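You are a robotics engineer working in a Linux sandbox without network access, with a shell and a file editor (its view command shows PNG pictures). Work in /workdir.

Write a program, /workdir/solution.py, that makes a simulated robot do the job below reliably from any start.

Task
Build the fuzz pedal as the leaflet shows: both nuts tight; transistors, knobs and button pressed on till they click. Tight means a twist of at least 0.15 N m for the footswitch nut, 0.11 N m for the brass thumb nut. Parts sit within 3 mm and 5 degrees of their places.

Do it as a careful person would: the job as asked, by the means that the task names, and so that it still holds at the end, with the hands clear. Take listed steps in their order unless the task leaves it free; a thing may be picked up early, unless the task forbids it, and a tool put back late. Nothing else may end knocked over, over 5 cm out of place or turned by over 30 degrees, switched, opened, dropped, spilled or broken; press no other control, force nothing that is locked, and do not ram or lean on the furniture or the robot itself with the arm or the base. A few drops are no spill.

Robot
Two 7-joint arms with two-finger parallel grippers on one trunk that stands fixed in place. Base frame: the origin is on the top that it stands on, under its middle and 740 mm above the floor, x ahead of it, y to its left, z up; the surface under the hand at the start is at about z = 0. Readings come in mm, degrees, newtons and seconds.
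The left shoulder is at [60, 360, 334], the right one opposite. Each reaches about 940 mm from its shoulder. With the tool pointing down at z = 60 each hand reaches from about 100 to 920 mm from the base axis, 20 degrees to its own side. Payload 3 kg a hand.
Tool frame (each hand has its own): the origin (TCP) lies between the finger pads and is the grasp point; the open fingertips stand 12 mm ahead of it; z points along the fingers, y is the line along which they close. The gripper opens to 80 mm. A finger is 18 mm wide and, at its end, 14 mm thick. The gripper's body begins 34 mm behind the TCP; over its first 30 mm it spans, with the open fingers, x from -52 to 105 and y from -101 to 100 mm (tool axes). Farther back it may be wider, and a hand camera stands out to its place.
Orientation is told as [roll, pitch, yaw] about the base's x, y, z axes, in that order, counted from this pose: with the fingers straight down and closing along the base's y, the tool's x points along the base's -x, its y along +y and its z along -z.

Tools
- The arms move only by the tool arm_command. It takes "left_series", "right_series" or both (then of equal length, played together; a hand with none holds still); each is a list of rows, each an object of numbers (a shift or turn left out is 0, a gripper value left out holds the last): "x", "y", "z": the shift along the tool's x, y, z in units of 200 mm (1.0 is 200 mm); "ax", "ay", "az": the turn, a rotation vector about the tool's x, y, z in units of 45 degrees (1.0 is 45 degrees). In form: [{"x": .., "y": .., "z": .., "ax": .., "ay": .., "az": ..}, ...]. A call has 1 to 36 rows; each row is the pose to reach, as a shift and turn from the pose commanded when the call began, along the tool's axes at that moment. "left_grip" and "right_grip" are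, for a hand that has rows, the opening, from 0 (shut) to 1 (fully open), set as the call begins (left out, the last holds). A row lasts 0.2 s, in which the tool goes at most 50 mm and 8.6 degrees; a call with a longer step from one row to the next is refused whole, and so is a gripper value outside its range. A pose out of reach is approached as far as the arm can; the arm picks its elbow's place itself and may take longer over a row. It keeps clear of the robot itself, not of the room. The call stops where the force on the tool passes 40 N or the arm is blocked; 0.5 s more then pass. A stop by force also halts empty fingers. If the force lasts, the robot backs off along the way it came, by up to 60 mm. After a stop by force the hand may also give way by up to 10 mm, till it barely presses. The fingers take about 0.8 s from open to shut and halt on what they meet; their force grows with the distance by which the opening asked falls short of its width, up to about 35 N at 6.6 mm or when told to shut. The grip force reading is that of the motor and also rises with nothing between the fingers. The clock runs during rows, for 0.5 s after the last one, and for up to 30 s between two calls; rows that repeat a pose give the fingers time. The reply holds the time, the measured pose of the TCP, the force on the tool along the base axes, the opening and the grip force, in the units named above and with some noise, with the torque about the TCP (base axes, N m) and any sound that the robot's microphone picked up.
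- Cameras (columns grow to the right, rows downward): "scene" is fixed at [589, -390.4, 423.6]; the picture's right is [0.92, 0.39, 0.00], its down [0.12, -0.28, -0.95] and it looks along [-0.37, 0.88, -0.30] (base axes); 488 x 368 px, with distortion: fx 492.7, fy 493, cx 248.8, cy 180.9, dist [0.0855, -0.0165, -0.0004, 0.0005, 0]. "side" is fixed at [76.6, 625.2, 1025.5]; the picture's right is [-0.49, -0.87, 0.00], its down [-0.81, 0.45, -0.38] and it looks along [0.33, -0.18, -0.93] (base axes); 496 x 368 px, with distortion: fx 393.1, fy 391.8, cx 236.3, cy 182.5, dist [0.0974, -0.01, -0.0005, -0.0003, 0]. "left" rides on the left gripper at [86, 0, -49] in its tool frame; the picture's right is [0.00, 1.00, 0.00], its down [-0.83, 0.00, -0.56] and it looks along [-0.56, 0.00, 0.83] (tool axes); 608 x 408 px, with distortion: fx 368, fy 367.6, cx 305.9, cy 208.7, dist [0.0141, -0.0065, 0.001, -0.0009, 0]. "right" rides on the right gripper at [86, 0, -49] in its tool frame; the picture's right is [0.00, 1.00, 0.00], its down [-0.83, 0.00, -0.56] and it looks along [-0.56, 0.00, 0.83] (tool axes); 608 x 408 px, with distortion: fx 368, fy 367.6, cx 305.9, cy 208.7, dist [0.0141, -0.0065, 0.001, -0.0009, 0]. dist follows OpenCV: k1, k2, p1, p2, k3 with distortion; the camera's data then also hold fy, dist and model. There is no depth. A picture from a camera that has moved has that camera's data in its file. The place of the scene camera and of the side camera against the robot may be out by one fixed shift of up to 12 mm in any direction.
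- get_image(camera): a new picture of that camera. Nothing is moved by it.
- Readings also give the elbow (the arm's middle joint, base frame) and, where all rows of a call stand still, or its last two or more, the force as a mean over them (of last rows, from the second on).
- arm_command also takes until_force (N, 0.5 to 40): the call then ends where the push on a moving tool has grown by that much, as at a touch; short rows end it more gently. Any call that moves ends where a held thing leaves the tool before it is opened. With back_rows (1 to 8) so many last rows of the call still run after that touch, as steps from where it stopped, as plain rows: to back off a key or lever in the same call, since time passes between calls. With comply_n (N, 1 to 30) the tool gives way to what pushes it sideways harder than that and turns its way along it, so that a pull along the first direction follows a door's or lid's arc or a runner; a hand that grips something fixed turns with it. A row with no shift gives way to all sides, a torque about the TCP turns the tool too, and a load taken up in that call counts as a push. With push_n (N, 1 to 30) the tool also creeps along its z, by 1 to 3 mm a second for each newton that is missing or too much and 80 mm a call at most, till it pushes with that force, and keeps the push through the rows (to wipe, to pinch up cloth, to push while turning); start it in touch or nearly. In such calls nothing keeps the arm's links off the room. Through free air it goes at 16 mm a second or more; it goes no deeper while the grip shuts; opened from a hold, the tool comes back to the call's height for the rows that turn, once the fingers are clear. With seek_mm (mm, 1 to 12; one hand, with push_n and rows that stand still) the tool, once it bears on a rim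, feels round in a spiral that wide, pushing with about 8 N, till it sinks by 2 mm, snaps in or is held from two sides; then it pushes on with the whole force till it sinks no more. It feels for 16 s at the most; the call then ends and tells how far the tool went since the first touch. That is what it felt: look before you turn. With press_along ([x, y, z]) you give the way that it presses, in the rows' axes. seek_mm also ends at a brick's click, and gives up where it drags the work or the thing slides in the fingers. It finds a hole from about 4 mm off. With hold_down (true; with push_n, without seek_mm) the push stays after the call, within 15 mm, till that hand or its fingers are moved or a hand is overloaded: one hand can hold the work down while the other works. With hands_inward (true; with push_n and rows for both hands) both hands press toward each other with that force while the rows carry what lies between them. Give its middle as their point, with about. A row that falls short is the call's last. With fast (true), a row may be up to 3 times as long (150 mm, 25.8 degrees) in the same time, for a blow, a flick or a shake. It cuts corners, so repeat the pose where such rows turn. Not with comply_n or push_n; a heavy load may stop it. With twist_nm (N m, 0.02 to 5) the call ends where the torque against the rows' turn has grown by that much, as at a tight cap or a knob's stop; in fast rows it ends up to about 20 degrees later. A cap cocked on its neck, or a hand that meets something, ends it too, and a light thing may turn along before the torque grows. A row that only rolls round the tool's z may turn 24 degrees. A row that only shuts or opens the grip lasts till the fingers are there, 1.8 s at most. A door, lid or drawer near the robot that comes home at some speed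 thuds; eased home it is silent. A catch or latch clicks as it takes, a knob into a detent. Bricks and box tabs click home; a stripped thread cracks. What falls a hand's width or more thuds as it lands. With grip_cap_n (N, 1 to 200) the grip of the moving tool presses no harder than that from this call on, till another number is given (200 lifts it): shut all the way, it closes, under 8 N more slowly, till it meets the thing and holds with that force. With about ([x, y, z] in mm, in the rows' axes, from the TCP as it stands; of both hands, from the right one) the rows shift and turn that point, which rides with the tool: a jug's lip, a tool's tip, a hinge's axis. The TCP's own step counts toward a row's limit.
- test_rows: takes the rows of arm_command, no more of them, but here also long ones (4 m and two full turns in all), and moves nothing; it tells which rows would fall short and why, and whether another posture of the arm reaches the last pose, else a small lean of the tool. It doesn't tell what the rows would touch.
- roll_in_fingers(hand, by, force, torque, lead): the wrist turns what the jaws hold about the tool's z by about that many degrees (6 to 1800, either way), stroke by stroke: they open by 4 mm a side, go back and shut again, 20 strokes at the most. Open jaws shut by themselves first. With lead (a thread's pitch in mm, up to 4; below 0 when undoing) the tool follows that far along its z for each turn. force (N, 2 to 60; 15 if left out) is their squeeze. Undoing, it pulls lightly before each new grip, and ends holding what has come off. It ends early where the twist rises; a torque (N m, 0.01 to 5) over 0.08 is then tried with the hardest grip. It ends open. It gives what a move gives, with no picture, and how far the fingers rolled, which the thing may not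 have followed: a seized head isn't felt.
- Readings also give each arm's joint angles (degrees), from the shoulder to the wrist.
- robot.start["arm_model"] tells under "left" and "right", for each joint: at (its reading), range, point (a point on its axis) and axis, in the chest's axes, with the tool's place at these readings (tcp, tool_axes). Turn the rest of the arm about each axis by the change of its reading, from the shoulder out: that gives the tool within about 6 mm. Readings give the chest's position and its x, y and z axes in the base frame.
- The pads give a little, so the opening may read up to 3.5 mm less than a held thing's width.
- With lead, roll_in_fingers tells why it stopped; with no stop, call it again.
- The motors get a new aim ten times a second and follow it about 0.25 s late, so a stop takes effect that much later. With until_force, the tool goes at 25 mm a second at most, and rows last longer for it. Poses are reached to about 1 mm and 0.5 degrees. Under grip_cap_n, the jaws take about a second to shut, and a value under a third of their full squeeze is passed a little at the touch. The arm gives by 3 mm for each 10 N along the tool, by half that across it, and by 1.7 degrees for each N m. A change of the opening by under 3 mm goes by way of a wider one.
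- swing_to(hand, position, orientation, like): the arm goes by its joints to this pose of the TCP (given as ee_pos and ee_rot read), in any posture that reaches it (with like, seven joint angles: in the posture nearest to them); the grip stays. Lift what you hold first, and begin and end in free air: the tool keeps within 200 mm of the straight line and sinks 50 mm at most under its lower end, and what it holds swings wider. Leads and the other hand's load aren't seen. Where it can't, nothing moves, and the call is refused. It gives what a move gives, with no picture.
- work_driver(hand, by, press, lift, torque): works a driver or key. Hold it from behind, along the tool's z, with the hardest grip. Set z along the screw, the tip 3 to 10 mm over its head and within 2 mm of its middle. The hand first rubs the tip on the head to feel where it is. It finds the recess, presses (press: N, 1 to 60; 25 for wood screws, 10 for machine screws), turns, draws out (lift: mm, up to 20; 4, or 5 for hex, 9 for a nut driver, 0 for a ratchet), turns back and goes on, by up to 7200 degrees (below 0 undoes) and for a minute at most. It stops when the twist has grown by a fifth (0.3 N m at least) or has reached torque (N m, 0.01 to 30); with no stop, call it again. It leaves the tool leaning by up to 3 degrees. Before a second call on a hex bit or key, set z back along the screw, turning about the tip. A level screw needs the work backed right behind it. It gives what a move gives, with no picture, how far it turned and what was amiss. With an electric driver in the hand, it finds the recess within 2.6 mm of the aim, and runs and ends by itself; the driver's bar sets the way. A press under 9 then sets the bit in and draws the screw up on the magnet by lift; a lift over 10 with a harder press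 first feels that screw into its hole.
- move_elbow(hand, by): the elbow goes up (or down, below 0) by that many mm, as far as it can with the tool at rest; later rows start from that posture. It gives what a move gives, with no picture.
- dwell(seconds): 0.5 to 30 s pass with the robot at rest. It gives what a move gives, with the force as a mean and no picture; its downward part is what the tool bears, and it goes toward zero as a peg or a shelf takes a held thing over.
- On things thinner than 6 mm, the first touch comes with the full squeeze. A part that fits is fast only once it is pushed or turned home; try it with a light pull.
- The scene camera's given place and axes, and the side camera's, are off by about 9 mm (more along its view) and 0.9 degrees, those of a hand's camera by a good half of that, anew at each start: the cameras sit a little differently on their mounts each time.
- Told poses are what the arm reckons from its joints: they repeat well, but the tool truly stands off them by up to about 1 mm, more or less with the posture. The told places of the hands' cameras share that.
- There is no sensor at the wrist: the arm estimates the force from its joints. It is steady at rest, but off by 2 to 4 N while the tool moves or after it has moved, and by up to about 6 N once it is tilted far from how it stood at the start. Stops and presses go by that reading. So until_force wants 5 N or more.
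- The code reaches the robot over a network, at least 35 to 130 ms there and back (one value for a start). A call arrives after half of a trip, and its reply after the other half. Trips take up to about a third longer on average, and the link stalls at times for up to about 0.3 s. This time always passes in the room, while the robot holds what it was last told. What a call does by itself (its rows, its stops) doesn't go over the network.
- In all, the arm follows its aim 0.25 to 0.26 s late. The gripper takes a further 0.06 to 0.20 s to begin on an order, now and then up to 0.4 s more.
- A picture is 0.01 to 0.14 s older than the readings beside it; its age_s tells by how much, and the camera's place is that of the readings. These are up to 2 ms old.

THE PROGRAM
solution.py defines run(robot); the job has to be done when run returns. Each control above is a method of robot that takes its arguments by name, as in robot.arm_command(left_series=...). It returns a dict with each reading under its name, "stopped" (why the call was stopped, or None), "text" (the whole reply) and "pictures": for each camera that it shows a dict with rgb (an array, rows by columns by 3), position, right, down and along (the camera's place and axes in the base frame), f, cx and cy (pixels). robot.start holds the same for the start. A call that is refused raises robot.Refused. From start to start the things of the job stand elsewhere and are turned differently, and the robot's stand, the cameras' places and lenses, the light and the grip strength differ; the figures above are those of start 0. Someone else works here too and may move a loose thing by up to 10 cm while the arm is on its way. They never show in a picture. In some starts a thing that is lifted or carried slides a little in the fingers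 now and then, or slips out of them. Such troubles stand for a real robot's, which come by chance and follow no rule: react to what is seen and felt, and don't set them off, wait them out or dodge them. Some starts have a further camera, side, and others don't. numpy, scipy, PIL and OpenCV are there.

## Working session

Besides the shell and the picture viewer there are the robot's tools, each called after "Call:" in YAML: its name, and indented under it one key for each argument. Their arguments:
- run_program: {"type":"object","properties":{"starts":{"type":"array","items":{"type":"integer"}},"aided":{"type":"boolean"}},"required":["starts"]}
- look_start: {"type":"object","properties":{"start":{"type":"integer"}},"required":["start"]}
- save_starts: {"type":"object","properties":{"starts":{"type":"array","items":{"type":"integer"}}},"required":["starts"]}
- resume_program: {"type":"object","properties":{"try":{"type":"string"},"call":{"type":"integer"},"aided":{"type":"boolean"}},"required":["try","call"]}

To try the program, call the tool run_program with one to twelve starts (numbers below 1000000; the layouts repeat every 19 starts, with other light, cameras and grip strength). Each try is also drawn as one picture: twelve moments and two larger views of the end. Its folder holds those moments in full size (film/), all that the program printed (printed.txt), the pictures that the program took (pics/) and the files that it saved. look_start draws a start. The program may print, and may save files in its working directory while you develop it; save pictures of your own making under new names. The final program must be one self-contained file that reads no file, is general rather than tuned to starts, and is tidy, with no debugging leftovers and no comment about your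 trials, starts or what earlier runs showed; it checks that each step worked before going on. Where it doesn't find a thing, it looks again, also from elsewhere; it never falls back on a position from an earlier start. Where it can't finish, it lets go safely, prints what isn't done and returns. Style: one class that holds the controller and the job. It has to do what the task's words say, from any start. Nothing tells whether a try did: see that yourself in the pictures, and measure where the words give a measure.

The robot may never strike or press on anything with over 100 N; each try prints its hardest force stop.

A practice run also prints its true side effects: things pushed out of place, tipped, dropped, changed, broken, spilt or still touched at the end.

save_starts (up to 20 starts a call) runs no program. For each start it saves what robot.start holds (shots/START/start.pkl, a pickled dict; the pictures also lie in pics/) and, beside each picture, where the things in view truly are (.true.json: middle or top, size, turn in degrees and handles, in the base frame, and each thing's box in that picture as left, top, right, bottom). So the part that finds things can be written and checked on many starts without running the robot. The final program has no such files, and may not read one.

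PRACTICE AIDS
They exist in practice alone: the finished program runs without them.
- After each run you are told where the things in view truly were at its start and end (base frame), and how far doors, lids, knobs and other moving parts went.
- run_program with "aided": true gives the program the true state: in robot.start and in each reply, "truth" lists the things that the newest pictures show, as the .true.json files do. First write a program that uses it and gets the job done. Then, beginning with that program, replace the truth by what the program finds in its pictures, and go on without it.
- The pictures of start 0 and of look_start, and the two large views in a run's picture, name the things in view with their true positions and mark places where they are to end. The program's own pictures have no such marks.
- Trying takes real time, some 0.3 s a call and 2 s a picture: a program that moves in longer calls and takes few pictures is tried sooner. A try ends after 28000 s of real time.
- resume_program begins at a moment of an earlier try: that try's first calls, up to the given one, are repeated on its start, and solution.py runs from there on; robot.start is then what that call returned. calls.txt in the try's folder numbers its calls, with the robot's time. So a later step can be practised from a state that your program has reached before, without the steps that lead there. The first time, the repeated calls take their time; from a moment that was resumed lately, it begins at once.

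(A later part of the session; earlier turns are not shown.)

```bash
cd /workdir; head -c 25000 src/50_handle.py
```

```text
    # ---------------------------------------------------------------- handling

    def go(self, arm, poses):
        """Travel to the handiest of the tool poses; gives its number, or None."""
        for _, number, posture in self.options(arm, poses)[:3]:
            if self.travel(arm, posture):
                return number
        return None

    @staticmethod
    def aimed(arm, target, spot, yaw, lean):
        """The tool pose, so turned and leant, from which the target lies at a spot of the camera's frame."""
        pose = frame(yaw=yaw) @ DOWN @ frame(pitch=lean)
        return frame(*(target - carry(pose @ arm.camera, np.array(spot, float)))) @ pose

    def calibration_poses(self, arm, thing, wanted):
        middle = carry(thing.pose, np.array([0, 0, 25.0 if thing.kind in LARGE else 10.0]))
        return [self.aimed(arm, middle, spot, yaw + turn, lean) for yaw, lean, spot in wanted for turn in (-25, 0, 25)]

    def align(self, things, views):
        """Fit each thing in each view by itself, then shift the camera till the views agree; False if they do not."""
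        arm, camera, known, guides = views[0].arm, views[0].arm.camera, [thing.pose for thing in things], {}
        for number, thing in enumerate(things):
            for view in (view for view in views if len(self.outline(view, thing)[0]) > 120):
                self.search(view, thing, 28, (-4, 0, 4), CAMERA_ERRORS)
                share, count = self.fit([thing], [view], (8, 8, 8, 0.7, 0.7, 3), reaches=(10, 6, 4, 2.5, 1.5))
                if share > 0.65 and count > 120:
                    guides[number, id(view)] = inverse(view.tool @ camera) @ thing.pose
                thing.pose = known[number]
        tools = {id(view): view.tool for view in views}
        sides = [[tools[key][:3, 1] for each, key in guides if each == number] for number in range(len(things))]
        if not any(len(each) >= 4 and length(np.mean(each, 0)) < 0.85 for each in sides):
            return False
        self.fit(things, views, (20, 20, 0, 0, 0, 5), (8, 8, 8, 1, 1, 1), (160, 60, 20, 12), guides)
        errors = [offset(things[number].pose, tools[key] @ arm.camera @ guide) for (number, key), guide in guides.items()]
        self.trace('calibrated', arm.name, [len(each) for each in sides], np.median(length(np.array(errors)[:, :3])), offset(camera, arm.camera))
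        if np.median(length(np.array(errors)[:, :3])) < 3:
            return True
        arm.camera = camera
        for thing, pose in zip(things, known):
            thing.pose = pose
        return False

    def calibrate(self, arm, earlier=()):
        """Find how the camera sits on the hand, from earlier views and from new ones all round a large part."""
        def merit(thing):
            reachable = {number // 3 for _, number, _ in self.options(arm, self.calibration_poses(arm, thing, CALIBRATION_VIEWS))}
            return len(reachable) + 2 * (thing.kind == 'cover') + 2 * (thing.kind in LARGE)

        things, views = [thing for thing in self.known() if thing.kind in SYMMETRY], [view for view in earlier if view.arm is arm]
        for target in sorted(things, key=merit, reverse=True)[:3]:
            wanted = list(CALIBRATION_VIEWS)
            while wanted and (number := self.go(arm, self.calibration_poses(arm, target, wanted))) is not None:
                wanted.pop(number // 3)
                views.append(self.look(arm))
            if views and self.align(things, views):
                arm.calibrated, arm.misses = True, 0
                return

    @staticmethod
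    def guesses(thing):
        """The poses in which a thing may rest; a small one that was once lost may be tipped otherwise than it seemed."""
        if thing.near is None or thing.kind in SYMMETRY:
            return [thing.pose]
        up = attitude(thing.pose)
        ground = thing.pose @ inverse(resting(thing.kind, up))
        return ([ground @ resting(thing.kind, end) for end in (BOTH if thing.kind in BLIND_HOLES else [up or 1])]
                + [ground @ frame(yaw=turn) @ resting(thing.kind, 0) for turn in range(-90, 90, 30)])

    def locate(self, thing, views, radius=0.0):
        """Measure a thing in close views, of which the last one counts most; a setback if it is not within the radius."""
        if thing.seat is not None:
            thing.pose = frame(z=thing.seat[2, 3] - thing.pose[2, 3]) @ thing.pose
        arm, known, fits = views[0].arm, thing.pose, []
        for thing.pose, reach in [(known, 0.0)] + [(pose, radius) for pose in self.guesses(thing) if radius]:
            if reach:
                self.search(views[-1], thing, reach, self.search_turns(thing))
            share, count = self.fit([thing], views, self.sliding(thing, 3, 0.5, 3), reaches=(5, 3, 2, 1.5, 1.5))
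            fits.append(((share - 0.3) * count, share * (count >= 20), thing.pose))
        _, share, thing.pose = max(fits, key=lambda each: each[0])
        if len(views) > 1 and len(self.outline(views[-1], thing)[0]) >= 40:
            share, count = self.fit([thing], views[-1:], self.sliding(thing, 1.5, 0.1, 1), reaches=(6, 4, 2.5, 1.5, 1.5))
        self.trace('locate', thing.kind, share, count, offset(known, thing.pose), np.array([fit[0] for fit in fits]).round())
        arm.misses = arm.misses + 1 if share < 0.38 else arm.misses * (len(views) == 1)
        if share < 0.38:
            self.lose(thing)
            raise RuntimeError(f'the {thing.kind} is not where it was')
        self.put(thing, thing.pose)

    def swivel(self, view, thing, axis):
        """Measure a thing again that may have turned about an upright axis; gives the share of its edges found."""
        turns = np.arange(-45, 46, 1.5)
        poses = [turned(thing.pose, axis, turn) for turn in turns]
        merits = [self.match(view, thing, pose, np.zeros((1, 3)), 1)[0] for pose in poses] - np.abs(turns) / 500
        thing.pose = poses[merits.argmax()]
        return self.fit([thing], [view], self.sliding(thing, 2, 0, 3), reaches=(5, 3, 2, 1.5, 1.5))[0]

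    @staticmethod
    def sliding(thing, across, up, turn):
        """The spread, along and about its own axes, of a thing that can only slide and turn on the table."""
        vertical = np.abs(thing.pose[2, :3])
        return np.r_[across + (up - across) * vertical, turn * vertical]

    def vantage(self, arm, posture, thing):
        """Of the postures beside this one, the one from which the thing shows best, with no load hanging over it."""
        tool, view = self.links(arm, posture)[0, 7], self.blank(arm)
        shifts = np.array([(-back, aside, 0) for back in (0, 35, 70, 105, -60) for aside in (0, -55, 55, -110, 110)])
        poses = np.array([frame(*carry(frame(yaw=heading(tool)), shift)) @ tool for shift in shifts])
        postures, reached = self.follow(arm, np.tile(posture, (len(poses), 1)), poses)
        reached &= np.abs(postures - posture).max(1) < 0.6
        merits = reached * (self.arm_gap(arm, postures) > 15) * (1 - length(shifts * (1, 1.5, 0) + (35, 0, 0)) / 400)
        for number in np.flatnonzero(merits):
            view.tool = poses[number]
            over = arm.load and (np.abs((inverse(thing.pose) @ view.tool)[:2, 3]) < np.add(SHAPES[thing.kind][0][3:5], 12)).all()
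            merits[number] *= len(self.outline(view, thing, step=3)[0]) * (0.6 if over else 1)
        return postures[merits.argmax()] if merits.any() else posture

    def look_at(self, arm, thing):
        """Take a picture of a thing under the hand."""
        self.move(arm, self.links(arm, self.vantage(arm, arm.q, thing))[0, 7])
        return self.look(arm)

    def blank(self, arm):
        return self.make_view(arm, self.robot.start['pictures'][arm.name])

    @cache
    def grips(self, kind, fetching=False, up=1):
        """The ways to hold a part: the tool's pose in its frame, the width between the pads, and a cost."""
        holds, rest, highest = HOLDS[kind] + SPARE_HOLDS.get(kind, []) * fetching, resting(kind, up), SHAPES[kind][0][6] - 3.5
        if not up:
            sides = [(holds[0][3], (0, 180)), (-2 * rest[0, 3], (90, 270))][:1 if kind in SYMMETRY else 2]
            highest = rest[2, 3] - 3
            holds = [(0, 0, tips, width, turns) for tips in (1.5, highest) for width, turns in sides]
        found = []
        for number, (x, y, tips, width, turns) in enumerate(holds):
            for lean, ahead in LEANS[:None if fetching else 1]:
                tool = frame(ahead * np.sign(lean)) @ DOWN @ frame(pitch=lean)
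                corner = carry(tool, np.array([(9, 0, 12), (-9, 0, 12)]))[:, 2].min()
                height = max(tips - corner, 2.5 - carry(tool, HAND_CORNERS)[:, 2].min())
                if height + corner > max(tips, highest) + 0.5:
                    continue
                found += [SimpleNamespace(pose=inverse(rest) @ frame(x, y, height, turn) @ tool, width=width, tumbled=None,
                                          cost=(abs(lean) + abs(x)) / 20 + ahead + 0.3 * number) for turn in turns]
        part = SimpleNamespace(kind=kind, pose=frame(y=self.wall) @ rest)
        return [grip for grip in found if self.hand_gap([part.pose @ grip.pose], grip.width + 10, [part])[0] > 0.5]

    def tumbling_grips(self, kind, up):
        """The ways to hold a part so as to tip it from its head to its side, or from there to its foot.

        Each comes with the grip that it counts as once the part is tipped.
        """
        rest, width, found = resting(kind, 0), HOLDS[kind][0][3], []
        for leans in TUMBLES:
            tools = np.array([DOWN @ frame(pitch=lean) for lean in leans])
            heights = np.maximum(1.2 - carry(tools, self.hand_corners(0))[..., 2].min(1), (rest[2, 3], 2 - rest[0, 3]))
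            ahead, along = np.linalg.solve(tools[:, 2, [0, 2]], heights - (rest[2, 3], 3 - rest[0, 3]))
            low, high = tools @ frame(ahead, 0, along)
            poses = [inverse(rest) @ frame(z=rest[2, 3], yaw=180 * (leans[0] < 0)) @ low, frame(z=3 - rest[0, 3]) @ high]
            if up < 0:
                poses = resting(kind, -1) @ poses[::-1]
            after = SimpleNamespace(pose=poses[1], width=width, cost=0)
            found.append(SimpleNamespace(pose=poses[0], width=width, cost=0, tumbled=after))
        return found

    def holds(self, kind, places, grips, play, things):
        """The ways, clear of the things, to hold a part at one of the places with one of the grips."""
        places = np.array([place @ frame(yaw=turn) for place in places
                           for turn in (SYMMETRY.get(kind, ANY_TURN) if attitude(place) else (0,))])
        found = []
        for grip in grips:
            tools = places @ grip.pose
            gaps = np.min([self.hand_gap(above(tools, rise), grip.width + play, things)
                           for rise in ((0, 10, 25) if tools[:, 2, 2].max() > -0.99 else (0,))], 0)
            found += [SimpleNamespace(grip=grip, place=place, tool=tool, cost=grip.cost + 6 / (gap + 1))
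                      for place, tool, gap in zip(places, tools, gaps) if gap > 0.7]
        return found

    def stances(self, arm, holds, start=None, margin=5.0):
        """The holds that the arm can take, each with the posture over it, cheapest first."""
        found = [SimpleNamespace(**{**vars(holds[i]), 'cost': holds[i].cost + cost, 'arm': arm, 'posture': posture})
                 for cost, i, posture in self.options(arm, [hold.tool for hold in holds], HOVER, margin, start)]
        return sorted(found, key=lambda stance: stance.cost)

    def takes(self, thing, things, grips=None, margin=5.0):
        """The stances in which either arm can take the thing from among the things, cheapest first."""
        holds = self.holds(thing.kind, [thing.pose], grips or self.grips(thing.kind, True, attitude(thing.pose)), 10, things)
        found = [take for arm in self.arms for take in self.stances(arm, holds, margin=margin - 2 * self.whim)]
        for take in found:
            take.cost += 1.5 * self.idle(take.arm) + 3 * (not take.arm.calibrated)
        return sorted(found, key=lambda take: take.cost)

    def plan(self, thing, places, fetching=False, start=None):
        """The cheapest way to take the thing, where it is or at another start, and to put it at one of the places."""
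        origin = SimpleNamespace(kind=thing.kind, pose=thing.pose if start is None else start)
        up, best, tried = attitude(origin.pose), None, set()
        if not places:
            return None
        grips = self.grips(thing.kind, fetching, up) if attitude(places[0]) == up else self.tumbling_grips(thing.kind, up)
        for take in self.takes(origin, self.known(thing), grips, 5 if fetching else 12):
            if (take.arm.name, id(take.grip)) in tried or best and best.cost < take.cost + take.grip.cost + 1:
                continue
            tried.add((take.arm.name, id(take.grip)))
            holds = self.holds(thing.kind, places, [take.grip.tumbled or take.grip], 5, self.known(thing))
            for put in self.stances(take.arm, holds, take.posture)[:1]:
                if not best or take.cost + put.cost < best.cost:
                    best = SimpleNamespace(cost=take.cost + put.cost, thing=thing, take=take, put=put)
        return best

    def reach(self, arm, posture):
        if not self.travel(arm, posture):
            raise RuntimeError('the arm found no way')

    def check_grip(self, arm, view):
        """A setback if the held part has slid or turned in the fingers, so that it is put down and taken afresh."""
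        thing, known = arm.load, view.tool @ arm.load.grip
        thing.pose = known
        before = self.fit([thing], [view], (0.3, 0.3, 0.3, 0, 0, 0), reaches=(2, 1.5))[0]
        slides = np.array([(x, 0, z) for x in np.arange(-3, 3.1, 0.5) for z in np.arange(-1, 10, 0.5)])
        shifts, pinch, fits = slides @ view.tool[:3, :3].T, np.abs(thing.grip[1, :3]), []
        for turn, tilt in [(turn, tilt) for turn in (0, -3, 3)[:1 + 2 * (thing.kind == 'board')]
                           for tilt in (0, -4, 4)[:1 + 2 * (thing.kind in SYMMETRY)]]:
            pose = view.tool @ frame(yaw=turn, pitch=tilt) @ thing.grip
            merits = self.match(view, thing, pose, shifts, 0) - length(slides * (0.03, 0, 0.01))
            thing.pose = frame(*shifts[merits.argmax()]) @ pose
            share, count = self.fit([thing], [view], np.r_[0.6 - 0.4 * pinch, 3 * pinch + (0, 0, 2 * (thing.kind == 'board'))])
            fits.append(((share - 0.01 * abs(tilt)) * (count > 20), thing.pose))
        share, thing.pose = max(fits, key=lambda each: each[0])
        points, pixels, normals = self.outline(view, thing)
        moved = length(carry(thing.pose, points) - carry(known, points)).max(initial=0)
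        across = np.abs(((pixels - self.project(view, carry(known, points))) * normals).sum(1)).max(initial=0)
        self.trace('grip', thing.kind, before, share, moved, across, offset(known, thing.pose))
        if share > max(before + 0.15, 0.4) and moved > 2.2 and across > 5 and self.whim < 3:
            thing.slide = moved
            raise RuntimeError(f'the {thing.kind} has slid in the fingers')

    def come_to(self, thing, stance):
        """Look at the thing from close by and lower the open fingers beside it."""
        arm, grip, opening = stance.arm, stance.grip.pose, stance.grip.width + 10
        if not arm.calibrated or arm.misses > 2:
            self.calibrate(arm)
        self.put(thing, stance.place)
        self.reach(arm, self.vantage(arm, stance.posture, thing))
        views = [self.look(arm)]
        self.locate(thing, views, 12)
        if length(offset(stance.place, thing.pose)[3:]) > 30:
            raise RuntimeError(f'the {thing.kind} does not rest as it seemed')
        if self.hand_gap([thing.pose @ grip], opening, self.known(thing))[0] < 0.2:
            raise RuntimeError(f'there is no room for this grip on the {thing.kind}')
        clear = carry(thing.pose, self.cloud(thing.kind))[:, 2].max() + 20 - (thing.pose @ grip)[2, 3]
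        self.move(arm, above(thing.pose @ grip, HOVER), above(thing.pose @ grip, clear), opening=opening)
        self.locate(thing, views + [self.look(arm)])
        self.move(arm, above(thing.pose @ grip, clear - 2), thing.pose @ grip, until_force=10)
        if length(offset(thing.pose @ grip, arm.pose)[:3]) > 2.5:
            arm.refused.append(stance.posture)
            stance.grip.cost += 2
            raise RuntimeError(f'the fingers met something on the way to the {thing.kind}')

    def pick(self, plan):
        """Take the thing, see how it sits in the fingers and lift it."""
        thing, arm, grip, width = plan.thing, plan.take.arm, plan.take.grip.pose, plan.take.grip.width
        self.trace('pick', thing.kind, arm.name, plan.cost, offset(np.eye(4), grip))
        self.come_to(thing, plan.take)
        self.move(arm, opening=0)
        self.trace('gripped', offset(thing.pose @ grip, arm.pose), arm.gap, arm.force)
        if not width - 3.5 < arm.gap < width + 1.5:
            self.move(arm, opening=width + 10)
            self.lose(thing)
            raise RuntimeError(f'the fingers did not close on the {thing.kind}')
        thing.grip, thing.width, arm.load = inverse(arm.pose) @ thing.pose, arm.gap, thing
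        thing.origin, thing.returns, thing.slide = thing.pose, 0, 0.0
        spread = self.sliding(thing, 0.1, 1, 2) + np.r_[1.5 * np.abs(thing.grip[1, :3]), 0, 0, 0]
        share, count = self.fit([thing], [self.look(arm)], spread)
        self.trace('in hand', share, count, offset(thing.origin, thing.pose))
        thing.grip = inverse(arm.pose) @ thing.pose
        if plan.take.grip.tumbled:
            thing.grip, thing.origin = inverse(plan.take.grip.tumbled.pose), plan.put.place
        self.move(arm, above(arm.aim, HOVER))

    def placings(self, arm, places):
        """The stances in which the arm can put its load at one of the places."""
        grip = SimpleNamespace(pose=inverse(arm.load.grip), width=arm.gap, cost=0)
        return self.stances(arm, self.holds(arm.load.kind, places, [grip], 5, self.known()), arm.q)

    def release(self, arm):
        thing, arm.load = arm.load, None
        self.put(thing, arm.pose @ thing.grip)
        self.move(arm, opening=arm.gap + 5)
        self.move(arm, above(arm.aim, HOVER))

    def set_down(self, arm, places):
        """Put the load on the table, at the handiest of the places where nothing is in its way."""
        thing, tried = arm.load, []
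        for stance in self.placings(arm, list(places)):
            if len(tried) == 3 or any(length(stance.place[:3, 3] - old) < 10 for old in tried):
                continue
            tried.append(stance.place[:3, 3])
            if not self.travel(arm, stance.posture):
                continue
            thing.pose = arm.pose @ thing.grip
            if thing.kind in LARGE and arm.gap < 10 and self.swivel(self.look(arm), thing, arm.pose[:3, 3]) > 0.5:
                self.trace('swivelled', offset(arm.pose @ thing.grip, thing.pose))
                thing.grip = inverse(arm.pose) @ thing.pose
            home = stance.place @ inverse(thing.grip)
            self.move(arm, above(home, HOVER), above(home, 14 + thing.slide))
            self.move(arm, frame(z=4) @ home, frame(z=-5) @ home, step=2.5, until_force=7)
            if arm.pose[2, 3] - home[2, 3] < 7 + thing.slide:
                self.release(arm)
                return self.put(thing, stance.place)
            self.move(arm, above(home, HOVER))
        raise RuntimeError(f'the {thing.kind} could not be put down')

    def shift(self, plan):
        self.pick(plan)
        self.set_down(plan.take.arm, [plan.put.place])

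    def free_places(self, thing, near, apart=0.0, yaw=0.0, things=None):
        """Handy places with room for the thing and the fingers; first those so far from a point, and so turned."""
        floor = np.ones((500, 500), np.uint8)
        for other in things or self.known(thing) + self.reserved:
            cells = carry(other.pose, self.cloud(other.kind, 8))[:, :2] / 3 + 150
            cv2.fillConvexPoly(floor, cv2.convexHull(cells.astype(np.int32)), 0)
        floor = 3 * cv2.distanceTransform(floor, cv2.DIST_L2, 5)
        spots = np.array([(x, y) for x in range(170, 470, 15) for y in np.arange(self.wall - 640, self.wall - 110, 15)])
        turns = range(-180, 180, 30) if len(SYMMETRY.get(thing.kind, ())) == 1 else (0,)
        places = np.tile([frame(yaw=yaw + turn) for turn in turns], (len(spots), 1, 1))
        places[:, :2, 3] = np.repeat(spots, len(turns), 0)
        a, b = SHAPES[thing.kind][0][3:5]
        sole = [(x, y, 90) for x in np.linspace(-a, a, int(a / 6) + 2) for y in np.linspace(-b, b, int(b / 6) + 2)]
        columns, rows, _ = np.moveaxis(carry(places, np.array(sole)) / 3 + 150, -1, 0).astype(int)
        room = floor[rows, columns].min(1)
        cramped = (130 - self.room_gap(carry(places, np.array([(-a, 0, 90), (a, 0, 90)]))).min(1)).clip(0)
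        merit = np.minimum(room, 40) - 0.5 * cramped - 0.1 * np.abs(length(places[:, :2, 3] - near[:2]) - apart)
        merit = np.where(room > 14, merit - 0.05 * np.abs(np.tile(turns, len(spots))), -np.inf)
        ends = carry(places, np.array([(a, 0, 0)]))[:, 0]
        while np.isfinite(merit.max()):
            yield places[merit.argmax()]
            merit[length(ends - ends[merit.argmax()]) < 50] = -np.inf

    def loose(self):
        return [thing for thing in self.known() if thing.kind in HOLDS and thing.seat is None]

    def apart(self, one, other):
        """How far apart two things are, seen from above."""
        one, other = (carry(thing.pose, self.cloud(thing.kind, 8))[:, :2] for thing in (one, other))
        return length(one[:, None] - other).min()

    def blockers(self, thing, spared):
        """The loose neighbours that keep the hand from the thing."""
        loose = [other for other in self.loose() if not among(other, spared)]
        staying = [other for other in self.known(thing) if not among(other, loose)]
        if not self.takes(thing, staying):
            return []
        for other in sorted(loose, key=lambda other: -self.apart(thing, other)):
            if self.takes(thing, staying + [other]):
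                staying.append(other)
        return [other for other in loose if not among(other, staying)]

    def rakes(self, cover, things):
        """The stances with the fingers behind a long side of the cover, from which it can be drawn into reach."""
        _, _, _, _, half, _, top = SHAPES['cover'][0]
        grips = [SimpleNamespace(pose=frame(along, side * (half + 11.5), top + 3, 90 * side) @ DOWN @ frame(pitch=lean),
                                 pull=-side * RAKE, width=64, cost=abs(along) / 10 - lean / 10)
                 for side in BOTH if self.takes(SimpleNamespace(kind='cover', pose=cover.pose @ frame(0, -side * RAKE)), things)
                 for along in (0, -15, 15, -30, 30) for lean in (0, -18, -30, -35, -40)]
        holds = self.holds('cover', [cover.pose], grips, 10, things + [cover])
        return sorted((stance for arm in self.arms for stance in self.stances(arm, holds)), key=lambda stance: stance.cost)

    def rake(self, cover, spared):
        """Draw the cover away from what keeps the hand from gripping it; False if there is no way to."""
        stances = self.rakes(cover, [other for other in self.known(cover) if not among(other, self.loose())])
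        if not stances:
            return False
        arm, grip, reserved = stances[0].arm, stances[0].grip, self.reserved
        places = np.array([cover.pose @ frame(0, grip.pull * share) for share in np.linspace(0, 1.2, 7)])
        lane = [SimpleNamespace(kind='cover', pose=place) for place in places]
        self.reserved = reserved + lane
        cleared = all(self.relocate(other, lambda: self.free_places(other, places[-1, :3, 3], 280), spared)
                      for other in self.loose() if other is not cover and (
                          min(self.apart(other, each) for each in lane) < 15 or self.hand_gap(places @ grip.pose, 74, [other]).min() < 3))
        self.reserved = reserved
        if cleared:
            self.come_to(cover, stances[0])
            cover.pose = cover.pose @ frame(0, grip.pull)
            self.move(arm, cover.pose @ grip.pose, step=5, until_force=15)
            self.move(arm, frame(z=TRAVEL_FLOOR - 30) @ arm.aim)
        return cleared

    def drag(self, thing):
        """Slide the pedal over the table, away from a part to which it bars the way; False if there is no way to."""
        base, loose = self.things[0], self.loose()
        built = [other for other in self.known() if other.seat is not None]
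        fixed = [other for other in self.known() if other.kind not in HOLDS]
        handle = next(other for kind in LARGE for other in built if other.kind == kind)

        def shifted(other, shift):
            return SimpleNamespace(kind=other.kind, pose=frame(*shift)
```

```bash
cd /workdir; tail -c +25001 src/50_handle.py
```

```text
 @ other.pose)

        def frees(shift):
            lane = [shifted(base, part) for part in np.linspace(0, shift, int(length(shift) / 8))]
            return (all(self.apart(other, each) > min(6, self.apart(other, base) - 1) for other in loose + fixed for each in lane)
                    and self.room_gap(carry(lane[-1].pose, self.cloud('base', 8))).min() > 10
                    and self.takes(thing, fixed + [shifted(other, shift) for other in built]) and self.effort(lane[-1].pose) < 12)

        if self.takes(thing, fixed + built) or not self.takes(thing, fixed):
            return False
        shifts = [carry(frame(yaw=turn), np.array([far, 0, 0])) for far in (50, 90, 130) for turn in range(0, 360, 30)]
        for shift in filter(frees, shifts):
            if plan := self.plan(handle, [shifted(handle, shift).pose], True):
                arm, grip = plan.take.arm, plan.take.grip
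                self.trace('drag', handle.kind, arm.name, shift)
                self.come_to(handle, plan.take)
                self.move(arm, opening=0)
                self.move(arm, frame(*shift[:2], 1) @ arm.aim, step=5, until_force=25)
                self.put(handle, arm.pose @ inverse(grip.pose))
                self.move(arm, opening=grip.width + 8)
                self.move(arm, above(arm.aim, HOVER))
                return True
        return False

    def relocate(self, thing, find_places, spared=()):
        """Move a loose thing to one of the first places found, after what is in the hand's way; False if there is no way to."""
        spared = [*spared, thing]
        for _ in range(4):
            if self.takes(thing, self.known(thing)):
                places = iter(find_places())
                while some := list(islice(places, 3)):
                    if plan := self.plan(thing, some, True):
                        self.shift(plan)
                        return True
                return False
            if not any(self.relocate(other, lambda: self.free_places(other, thing.pose[:3, 3], 280), spared)
                       for other in self.blockers(thing, spared)) and not (thing.kind == 'cover' and self.rake(thing, spared)):
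                break
        return False

    def resting_places(self, thing, near, up):
        """Some free places near a point, for a part in some attitude."""
        return [place @ frame(yaw=turn) @ resting(thing.kind, up) for place in islice(self.free_places(thing, near), 12)
                for turn in range(0, 360, 360 if up else 45)]

    def tumble(self, thing):
        """Tip a part a quarter turn towards standing; it is first moved if the leaning hand has too little room."""
        up = attitude(thing.pose)

        def way(start):
            plan = self.plan(thing, self.resting_places(thing, start[:3, 3], up + 1)[:24 if up else 4], start=start)
            return plan if plan and plan.cost < 9 + 4 * self.whim else None

        if not way(thing.pose) and not self.relocate(thing, lambda: filter(way, self.resting_places(thing, thing.pose[:3, 3], up))):
            self.drag(thing)
        plan = way(thing.pose)
        if not plan:
            raise RuntimeError(f'there is no room to turn the {thing.kind} over')
        self.shift(plan)

    def set_right(self, thing):
        """Stand a dropped part up; if it has twice failed to fit, it is taken to stand on its head."""
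        if thing.near is not None and thing.misfits > 1 and attitude(thing.pose) > 0:
            thing.pose, thing.misfits = thing.pose @ resting(thing.kind, -1), 0
        while attitude(thing.pose) < 1:
            self.tumble(thing)

    def roll_room(self, arm, posture, pose):
        """How far the tool can roll back and forth at a pose near a posture, in degrees."""
        room = []
        for way in (-10, 10):
            turn, now = 0, posture
            while True:
                now, reached = self.follow(arm, now, pose @ frame(yaw=turn + way))
                if not reached[0] or abs(now[0, 6]) > 2.6 or self.arm_gap(arm, now)[0] < 12 or abs(turn) == 140:
                    break
                turn += way
            room.append(turn)
        return room
```

```bash
cd /workdir; cat src/60_job.py; cat dev/dev0.py dev/full.py dev/mk.sh
```

```text
    # ---------------------------------------------------------------- the job

    def lower(self, arm, home, force):
        """Go straight down till home or a touch; gives how far short of home it ended, and whether a click came."""
        reply = self.move(arm, frame(z=home[2, 3] - arm.pose[2, 3] - 0.3 * force - 1.5) @ arm.aim, step=2.5, until_force=force)
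        self.trace('down', force, offset(home, arm.pose), arm.force)
        return arm.pose[2, 3] - home[2, 3], 'snap' in reply['text'] or 'click' in reply['text']

    def feel_in(self, arm, home, step, forces):
        """Lower the held part into its seat, trying close by where it meets a rim."""
        short = 0.0
        for x, y in PECKS:
            if x or y:
                self.settle(arm, frame(z=short + 2.5) @ home @ frame(x, y))
            for force in forces:
                short, clicked = self.lower(arm, home, force)
                if clicked or short < 2:
                    return short, clicked
        raise RuntimeError(f'the {step.kind} did not go in')

    def lay(self, arm, thing, home, step):
        """Lower the part into its seat, let go, and see that it sits there."""
        if arm.load:
            self.feel_in(arm, home, step, (7,))
            self.release(arm)
        else:
            self.move(arm, frame(z=HOVER) @ home)
        host, known = self.host(step), thing.pose
        seat = min((step.seat @ frame(yaw=turn) for turn in SYMMETRY.get(thing.kind, ANY_TURN)),
                   key=lambda pose: abs(offset(host.pose @ pose, known)[5]))
        thing.pose = host.pose @ seat
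        share, count = self.fit([thing], [self.look_at(arm, thing)], (1.5, 1.5, 1, 0, 0, 2), reaches=(6, 4, 2.5, 1.5))
        error = offset(host.pose @ seat, thing.pose)
        self.trace('confirm', thing.kind, share, count, error)
        if share < 0.3 or length(error[:3]) > 3:
            self.lose(thing)
            raise RuntimeError(f'the {step.kind} is not in its seat')
        return seat @ nudge(error * (1, 1, 0, 0, 0, 1) * (thing.kind in LARGE))

    def press(self, arm, thing, home, step):
        """Push the part on till it clicks: in the fingers or, once it stands free and straight, with their tips."""
        clicked = False
        if arm.load:
            clicked = self.feel_in(arm, home, step, (7, 13))[1] or self.lower(arm, home, 13)[1]
            self.release(arm)
        if not clicked:
            top = frame(z=SHAPES[step.kind][0][6] - HOLDS[step.kind][0][2]) @ home
            self.move(arm, frame(z=16) @ top)
            self.move(arm, opening=0)
            clicked = any(self.lower(arm, top, force)[1] for force in (9, 17, 26))
            self.move(arm, frame(z=HOVER) @ top)
        if not clicked:
            raise RuntimeError(f'the {step.kind} did not click')
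        return step.seat

    def wind(self, arm, start, nut, angle, twist, step=23.0):
        """Grip the nut, turn it while pressing down a little, let go and go to the next stroke's start.

        Gives the angle, and whether the twist ended the stroke.
        """
        width, first = HOLDS[nut.kind][0][3], arm.aim
        reply = self.roll(arm, angle, 0, 1.5, step, twist_nm=twist)
        done, held = (offset(first, arm.pose)[5] + 40) % 360 - 40, abs(arm.gap - width + 1) < 2.5
        self.trace('stroke', round(angle), done, bool(reply['stopped']), arm.pose[2, 3] - start[2, 3], arm.gap)
        self.roll(arm, offset(first, start)[5] - done, width + 6, -3)
        arm.aim = arm.pose
        self.move(arm, start)
        if not held:
            self.doubt(nut, f'the fingers did not close on the {nut.kind}')
        return done, bool(reply['stopped'])

    def doubt(self, nut, reason):
        nut.seat = None
        self.lose(nut)
        raise RuntimeError(reason)

    def play_under(self, arm, start, nut):
        """Feel for the top of the nut and of the cover beside it.

        Gives how far the nut still stands over the cover, and the pose, just clear of the cover, to turn it from.
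        """
        bore, levels, over = SHAPES[nut.kind][1][3], [], frame(z=17) @ start
        for opening in (2 * bore + 2, HOLDS[nut.kind][0][3] + 6):
            self.move(arm, over)
            self.move(arm, opening=opening)
            self.move(arm, frame(z=-10) @ start, step=1.5, until_force=8)
            levels.append(arm.pose[2, 3])
        play, start = levels[0] - levels[1] - NUT_HEIGHT[nut.kind], frame(z=levels[1] + 3.5 - start[2, 3]) @ start
        self.move(arm, start)
        self.trace('play', play, np.array(levels) - over[2, 3] + 17)
        if play < -3:
            self.doubt(nut, f'the {nut.kind} is not on its thread')
        return play, start

    def turn_of(self, view, cover, axis):
        """By how much the cover has turned about an upright axis, told from what is yellow in the picture."""
        steps = np.arange(-300, 300, 4.0)
        table = np.stack(np.meshgrid(steps + axis[0], steps + axis[1], 0), -1).reshape(-1, 3)
        rgb, seen = self.colours(view, table)
        seen &= self.framed(view, self.project(view, table) * (1, 1.25))
        yellow = np.log((rgb[seen, 1] + 4) / (rgb[seen, 2] + 4))
        points = np.vstack([(view.tool @ view.arm.camera)[:3, 3], table[seen]])

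        def likeness(turn):
            local = carry(inverse(turned(cover.pose, axis, turn)), points)
            return np.corrcoef(self.hidden(local[1:], local[0], SHAPES['cover']), yellow)[0, 1]

        best = max(range(-180, 180, 6), key=likeness)
        best = max(range(best - 5, best + 6), key=likeness)
        self.trace('turn', best, likeness(best))
        if not likeness(best) > 0.55:
            self.lose(cover)
            raise RuntimeError('the cover is not where it was')
        return best

    def screw(self, arm, nut, home, step):
        """Run the nut down in long strokes, then tighten it in short, slow ones with the whole strength of the grip.

        The twist is read too roughly to go by alone. So the short strokes go on well past the seat, unless the
        twist rises far over that of a tight nut or the pedal, which is pressed on the table, turns along.
        They take the nut from changing sides, which keeps the pedal from creeping away under the hand.
        """
        host, tight, fresh = self.host(step), TIGHT[step.kind], bool(arm.load)
        back, forth = self.roll_room(arm, arm.q, home)
        start, angle = frame(z=3) @ home @ frame(yaw=back), (250 - forth) * fresh
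        if fresh:
            self.feel_in(arm, frame(z=THREAD_LENGTH) @ home, step, (9,))
        nut.pose, nut.seat, arm.load = host.pose @ step.seat, host.seat @ step.seat, None
        if fresh:
            self.wind(arm, start, nut, forth, tight + 0.1)
        for _ in range(5):
            while angle > 20:
                angle -= max(self.wind(arm, start, nut, min(angle, forth - back), tight + 0.1)[0], 30)
            play, start = self.play_under(arm, start, nut)
            angle = 360 * (play - 0.7) / THREAD_PITCH
            if play < 1.1:
                break
        else:
            raise RuntimeError(f'the {step.kind} does not run down its thread')
        first, stops = self.turn_of(self.look(arm), host, start[:3, 3]), 0
        sides = range(0, int(np.clip(forth - back - 20, 1, 110)), 35)
        for number in range(TIGHTENING_STROKES + int(18 * play / THREAD_PITCH)):
            stops += self.wind(arm, start @ frame(yaw=sides[(number + 1) % len(sides)]), nut, 20, tight + TWIST_ERROR, 2.5)[1]
            turn = self.turn_of(self.look(arm), host, start[:3, 3])
            if first - turn > 15 or stops > 2:
                break
        self.trace('tightened', number, first, turn, stops)
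        self.put(host, turned(host.pose, start[:3, 3], turn * (abs(turn) > 6)))
        if self.play_under(arm, start, nut)[0] > 0.7:
            raise RuntimeError(f'the {step.kind} is not all the way down')
        self.move(arm, above(arm.aim, HOVER))
        return step.seat

    def seat_stances(self, arm, step):
        """The stances in which the arm can bring its load, or else its open fingers, to the step's seat."""
        seats = [self.host(step).pose @ step.seat]
        if arm.load:
            return self.placings(arm, seats)
        others = [thing for thing in self.known() if thing.kind != step.kind or thing.seat is not None]
        return self.stances(arm, self.holds(step.kind, seats, self.grips(step.kind)[:1], 6, others))

    def approach(self, arm, step):
        """Bring the hand just over the step's seat; gives the tool pose with the part home."""
        host, grip, stances = self.host(step), self.grips(step.kind)[0], self.seat_stances(arm, step)
        if not stances:
            raise RuntimeError(f'the hand cannot get at the seat of the {step.kind}')
        if step.way == 'screw':
            stances = sorted(stances[:8], key=lambda each: each.cost - np.ptp(self.roll_room(arm, each.posture, each.tool)) / 40)
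        seat = inverse(host.pose) @ stances[0].place

        def home():
            return host.pose @ seat @ (inverse(arm.load.grip) if arm.load else grip.pose)

        self.reach(arm, self.vantage(arm, stances[0].posture, host))
        views = [self.look(arm)]
        self.locate(host, views, 12)
        if arm.load:
            self.check_grip(arm, views[-1])
        self.move(arm, frame(z=HOVER) @ home(), frame(z=step.entry + 6) @ home(), opening=None if arm.load else grip.width + 6)
        views.append(self.look(arm))
        self.locate(host, views)
        if arm.load:
            self.check_grip(arm, views[-1])
        self.settle(arm, frame(z=step.entry + 3) @ home())
        self.trace('over', offset(home(), arm.pose))
        return home()

    def host(self, step):
        return next(thing for thing in self.things if thing.kind == step.host)

    def effort(self, place):
        """The cost of the hardest step on a base at this place."""
        if not self.fittings:
            built = [SimpleNamespace(kind='base', pose=np.eye(4))]
            for step in STEPS:
                seat = next(thing.pose for thing in built if thing.kind == step.host) @ step.seat
                self.fittings.append([hold.tool for hold in self.holds(step.kind, [seat], self.grips(step.kind), 5, built)])
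                built.append(SimpleNamespace(kind=step.kind, pose=seat))
        hardest = 0.0
        for step, tools in zip(STEPS, self.fittings):
            costs, wanted = [99.0], 10 if step.way == 'screw' else 1
            for arm in self.arms[::-1]:
                if min(costs) > max(hardest, 4) and hardest < 99:
                    costs += [cost for cost, _, _ in self.options(arm, place @ np.array(tools), HOVER, 15)[wanted - 1:wanted]]
            hardest = max(hardest, min(costs))
        return hardest

    def lay_out(self):
        """Give the bare base a place where the arms can work on it and the pedal will be in no part's way."""
        base, loose = self.things[0], self.loose()
        takes = [self.takes(thing, [other for other in self.known(base) if not among(other, loose)]) for thing in loose]

        def pedal(place):
            return [SimpleNamespace(kind='cover', pose=place @ frame(z=z)) for z in (0, 22)]

        def hindered(things):
            return [thing for thing, ways in zip(loose, takes) if ways and not any(
                self.hand_gap([take.tool], take.grip.width + 10, things)[0] > 2 for take in ways)]

        def trouble(place):
            lost = sum(among(thing, stuck) for thing in hindered([SimpleNamespace(kind='base', pose=place)]))
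            return max(self.effort(place), 4) + 2 * len(hindered(pedal(place))) + 30 * lost + 2.5 * (place is not base.pose)

        def clear(thing):
            return self.relocate(thing, lambda: self.free_places(thing, place[:3, 3], 200))

        stuck, places, self.reserved = hindered([base]), [base.pose], []
        if trouble(base.pose) > 6.5:
            large = [thing for thing in self.known(base) if thing.kind in LARGE or thing.kind not in HOLDS]
            for things in (self.known(base), large):
                free = islice(self.free_places(base, base.pose[:3, 3], 0, heading(base.pose), things), 80)
                places += islice((place for place in free if self.effort(place) < 12), 6)
        for place in sorted(places, key=trouble)[:6]:
            self.reserved, staying = pedal(place), place is base.pose
            blocking = hindered(self.reserved) + [thing for thing in loose if not staying and self.apart(thing, self.reserved[0]) < 12]
            if (all(clear(thing) for thing in loose if among(thing, blocking) and not among(thing, stuck))
                    and (staying or self.relocate(base, lambda: [place]))):
                for thing in stuck:
                    clear(thing)
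                break
        self.reserved = []

    def gather(self):
        """Bring parts out of tight corners, to which the pedal could bar the way if it turns along with a nut."""
        for thing in self.loose():
            if not self.takes(thing, self.known(thing), self.grips(thing.kind)):
                self.relocate(thing, lambda: self.free_places(thing, self.things[0].pose[:3, 3], 190))

    def fetch(self, step):
        """Take a loose part for the step in a grip that allows to fit it; gives the arm."""
        loose = [thing for thing in self.things if thing.kind == step.kind and thing.seat is None]

        def suits(place):
            return self.plan(thing, [seat], start=place)

        def places():
            return self.free_places(thing, seat[:3, 3], yaw=heading(seat))

        for _ in range(4):
            seat = self.host(step).pose @ step.seat
            plans = [plan for plan in (self.plan(thing, [seat]) for thing in loose) if plan]
            if plans:
                plan = min(plans, key=lambda plan: plan.cost)
                self.pick(plan)
                return plan.take.arm
            for thing in sorted(loose, key=lambda thing: not self.takes(thing, self.known(thing))):
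                if self.relocate(thing, lambda: filter(suits, places())) or self.relocate(thing, places) or self.drag(thing):
                    break
            else:
                break
        raise RuntimeError(f'the {step.kind} is out of reach')

    def waiting(self, step):
        """A part that already stands on the step's seat, if there is one."""
        for thing in self.known():
            errors = np.abs([offset(self.host(step).pose @ step.seat @ frame(yaw=turn), thing.pose)
                             for turn in SYMMETRY.get(step.kind, ANY_TURN)])
            if thing.kind == step.kind and (errors < (3.5, 3.5, 9, 8, 8, 8)).all(1).any():
                return thing
        return None

    def do_step(self, step):
        """Fit the step's part; one that was dropped on its seat is left there at the first go, and a nut always."""
        self.find_missing()
        for thing in self.loose():
            self.set_right(thing)
        thing = self.waiting(step)
        if thing and (step.way == 'screw' or step is not self.resumed):
            self.resumed = step
            arm = min(self.arms, key=lambda arm: min([99] + [stance.cost for stance in self.seat_stances(arm, step)]) + 9 * (not arm.calibrated))
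        else:
            if step is STEPS[0]:
                self.lay_out()
            if step.way == 'screw':
                self.gather()
            arm = self.fetch(step)
            thing = arm.load
        host, home = self.host(step), self.approach(arm, step)
        thing.misfits += step.way != 'lay'
        thing.seat = host.seat @ getattr(self, step.way)(arm, thing, home, step)
        self.put(host, host.pose)

    def put_back(self, arm):
        """Put the load where it came from; failing that at a free place, and in the end straight down."""
        thing = arm.load
        thing.returns += 1
        if thing.returns == 1:
            self.set_down(arm, [thing.origin])
        elif thing.returns < 4:
            self.set_down(arm, self.resting_places(thing, arm.pose[:3, 3], attitude(thing.origin)))
        else:
            self.move(arm, frame(z=-self.lowest(arm, arm.pose) - 3) @ arm.aim, step=2.5, until_force=7)
            self.release(arm)
            self.lose(thing)

    def recover(self):
        """Draw the hands up out of the work and put back what they hold."""
        for arm in self.arms:
            rise = TRAVEL_FLOOR + 4 - self.lowest(arm, arm.pose)
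            if rise > 7:
                if not arm.load:
                    self.move(arm, opening=arm.gap + 6)
                try:
                    self.move(arm, above(arm.aim, rise))
                except RuntimeError:
                    if self.whim < 3:
                        raise
                    self.reach(arm, arm.parked)
            if arm.load:
                self.put_back(arm)

    def persist(self, action, *arguments):
        """Do something, starting afresh after each setback; gives the last setback if it never worked."""
        setbacks = []
        while len(setbacks) < ATTEMPTS and setbacks[-REPEATS:] != setbacks[-1:] * REPEATS or not setbacks:
            self.whim = min(len(setbacks), 3)
            try:
                if setbacks:
                    self.recover()
                action(*arguments)
                return None
            except (RuntimeError, self.robot.Refused) as setback:
                self.trace('SETBACK', setback)
                setbacks.append(str(setback))
        return setbacks[-1]

    def park(self):
        for arm in sorted(self.arms, key=lambda arm: arm.pose[2, 3]):
            self.reach(arm, arm.parked)

    def build(self):
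        trouble = self.persist(self.find_all)
        while self.todo and not trouble:
            self.trace('==== STEP', self.todo[0].kind)
            for arm in self.arms:
                arm.refused.clear()
            trouble = self.persist(self.do_step, self.todo[0])
            if not trouble:
                self.todo.pop(0)
        if trouble:
            print(f'Not done: {", ".join(step.kind for step in self.todo)} ({trouble}).')
            self.persist(self.recover)
        self.persist(self.park)




import pickle,time
np.set_printoptions(suppress=True, precision=2, linewidth=200)
KIND={'pedal base':'base','pedal battery':'battery','fuzz circuit board':'board','spacer':'spacer','footswitch':'footswitch','pedal cover':'cover','transistor':'transistor','pedal knob':'knob','footswitch nut':'footswitch nut','brass thumb nut':'thumb nut','footswitch button':'button'}
def fmt(w):
    if isinstance(w,(float,np.floating)): return f'{w:.2f}'
    if isinstance(w,SimpleNamespace): return getattr(w,'name',getattr(w,'kind','?'))
    return str(w)
class Dev(PedalBuilder):
    n=0; calls=0; now=0; reply={}
    def trace(self,*words):
        if words[0]=='swing':
            arm,end,there=words[1:]
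            if there and np.abs(arm.q-end).max()<0.06: return
            words=('swing ended elsewhere',arm.name,np.degrees(end).round(),np.degrees(arm.q).round())
        with open('trace.txt','a') as f: print(f'[{self.now:.0f}s #{self.calls} p{self.n-1}]',*map(fmt,words),file=f)
    def log(self,*words):
        self.trace('LOG',*words)
    def call(self,control,**a):
        r=super().call(control,**a); self.calls+=1; self.now=r.get('t',0); self.reply=r
        if r['stopped'] and not ('changed by as much' in r['stopped'] or 'twist_nm' in a) or 'leant' in r['text'] or 'heard' in r['text'].lower() or 'click' in r['text'].lower() or 'thud' in r['text'].lower() or 'push_n' in a or control not in('arm_command','swing_to','dwell'):
            self.trace('  >',control,{k:v for k,v in a.items() if 'series' not in k},r['stopped'] and ('TOUCH' if 'changed by as much' in r['stopped'] else r['stopped']),'|',' / '.join(l for l in r['text'].split('\n') if not l.startswith(('left_','right_','chest','t:','stopped in','left joints','right joints'))))
        return r
    def look(self,arm):
        r=self.robot.get_image(camera=arm.name); pic=r['pictures'][arm.name]; self.calls+=1; self.truth=r.get('truth')
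        for t in self.truth or []:
            if arm.load and KIND.get(t['name'])==arm.load.kind and length(t['centre']-arm.pose[:3,3])<45:
                mid=carry(arm.pose@arm.load.grip,np.array([0,0,t['size'][2]/2-.3])); d=(t['centre']-mid)@arm.pose[:3,:3]
                self.trace('    true in hand',d.round(1),'tilt',t['tilt'],'yaw',round((t['yaw']+90-heading(arm.pose@arm.load.grip)+180)%360-180))
        d=dict(pic=pic,arm=arm.name,pose=arm.pose,gap=arm.gap,camera=arm.camera,truth=self.truth,things=[dict(vars(t)) for t in self.things],load=[t is arm.load for t in self.things])
        pickle.dump(d,open(f'shot_{self.n:03d}.pkl','wb')); self.n+=1
        return self.make_view(arm,pic)
    def save(self,name):
        pickle.dump(dict(things=self.things,wall=self.wall,leaflet=self.leaflet,arms=[(a.camera,a.calibrated,a.load,a.aim) for a in self.arms]),open(f'state_{name}.pkl','wb')); self.trace('saved',name)
    def restore(self,f):
        d=pickle.load(open(f,'rb')); self.things=d['things']; [vars(t).setdefault('misfits',0) for t in self.things]; self.wall=d['wall']; self.leaflet=d['leaflet']
        for a,s in zip(self.arms,d['arms']): a.camera,a.calibrated,a.load,a.aim=s
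    def tell(self,kind):
        for t in self.reply.get('truth') or self.truth or []:
            if KIND.get(t['name'])==kind: print('    truth',kind,t['centre'],t['yaw']+90,t['tilt'],t['foot_top_z'])
    def from_shot(self,f):
        d=pickle.load(open(f,'rb')); self.things=[SimpleNamespace(**t) for t in d['things']]
        arm=self.arms[d['arm']=='right']; arm.camera=d['camera']; arm.calibrated=True
        for t,l in zip(self.things,d['load']):
            if l: arm.load=t
    def do_step(self,step):
        super().do_step(step); thing=[t for t in self.things if t.kind==step.kind and t.seat is not None and length((self.host(step).pose@step.seat-t.pose)[:3,3])<5][0]
        for t in self.truth or []:
            if step.way=='lay' and KIND.get(t['name'])==thing.kind and length(t['centre'][:2]-thing.pose[:2,3])<12: self.trace('    true seat',thing.kind,(t['centre'][:2]-thing.pose[:2,3]).round(1),'foot',t['foot_top_z'][0],'want',thing.pose[2,3],'tilt',t['tilt'])
        self.save(f'{self.calls}')
    def turn_of(self,*a):
        r=super().turn_of(*a); T={t['name']:t['yaw'] for t in self.truth or []}
        self.trace('    along',r,'true',T.get('pedal cover'),T.get('brass thumb nut' if self.todo[0].kind=='thumb nut' else 'footswitch nut')); return r
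def resumed(robot,run,shot=None,state=None):
    d=f'/workdir/runs/{run}/'; import glob; st=pickle.load(open(glob.glob('/workdir/runs/*_'+run.split('_')[1]+'/start.pkl')[0],'rb')); now=robot.start
    class R:
        Refused=robot.Refused; start={**st,**{k:v for k,v in now.items() if k.startswith(('left_','right_'))}}
        def __getattr__(s,n): return getattr(robot,n)
    pics=st['pictures']; b0=type('R0',(),{'start':st,'Refused':robot.Refused}); cams=[a.camera for a in Dev(b0).arms]
    b=Dev(R())
    for a,c in zip(b.arms,cams): a.camera=c
    if state: b.restore(d+f'state_{state}.pkl')
    if shot is not None: b.from_shot(d+f'shot_{shot:03d}.pkl')
    b.todo=STEPS[sum(t.seat is not None for t in b.things)-1:]
    for a in b.arms: a.aim=a.pose
    return b
def brief(r): return ' / '.join(l for l in r['text'].split('\n') if not l.startswith(('left_','right_','chest','t:','left joints','right joints')))
def rows_to(arm,pose,n=1): return {arm.name+'_series':[dict(zip(('x','y','z','ax','ay','az'),(offset(arm.aim,pose)*(i+1)/n/np.repeat([200,45],3)).tolist())) for i in range(n)]}
def go_on(b,last=99):
    while b.todo and len(STEPS)-len(b.todo)<=last:
        b.trace('==== STEP',b.todo[0].kind)
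        for a in b.arms: a.refused.clear()
        tr=b.persist(b.do_step,b.todo[0])
        if tr: print('FAILED',tr); break
        b.todo.pop(0)
    print('setbacks',open('trace.txt').read().count('SETBACK'))
def auto(robot,prefix):
    import glob
    best=None
    for f in glob.glob(f'/workdir/runs/{prefix}*/state_*.pkl'):
        d=pickle.load(open(f,'rb')); e=sum(length(a[3][:3,3]-robot.start[h+'_ee_pos']) for a,h in zip(d['arms'],HANDS))
        if not best or e<best[0]: best=(e,f)
    run,st=best[1].split('/')[-2:]; print(run,st,round(best[0],1))
    return resumed(robot,run,state=st[6:-4])

def run(robot):
    pickle.dump(robot.start,open('start.pkl','wb'))
    b=Dev(robot); t0=time.time()
    try: b.build()
    finally: print('setbacks',open('trace.txt').read().count('SETBACK'),'real',round(time.time()-t0))
#!/bin/bash
cd /workdir; cat src/*.py dev/dev0.py "$@" > solution.py; python3 -m py_compile solution.py && wc -l solution.py
```

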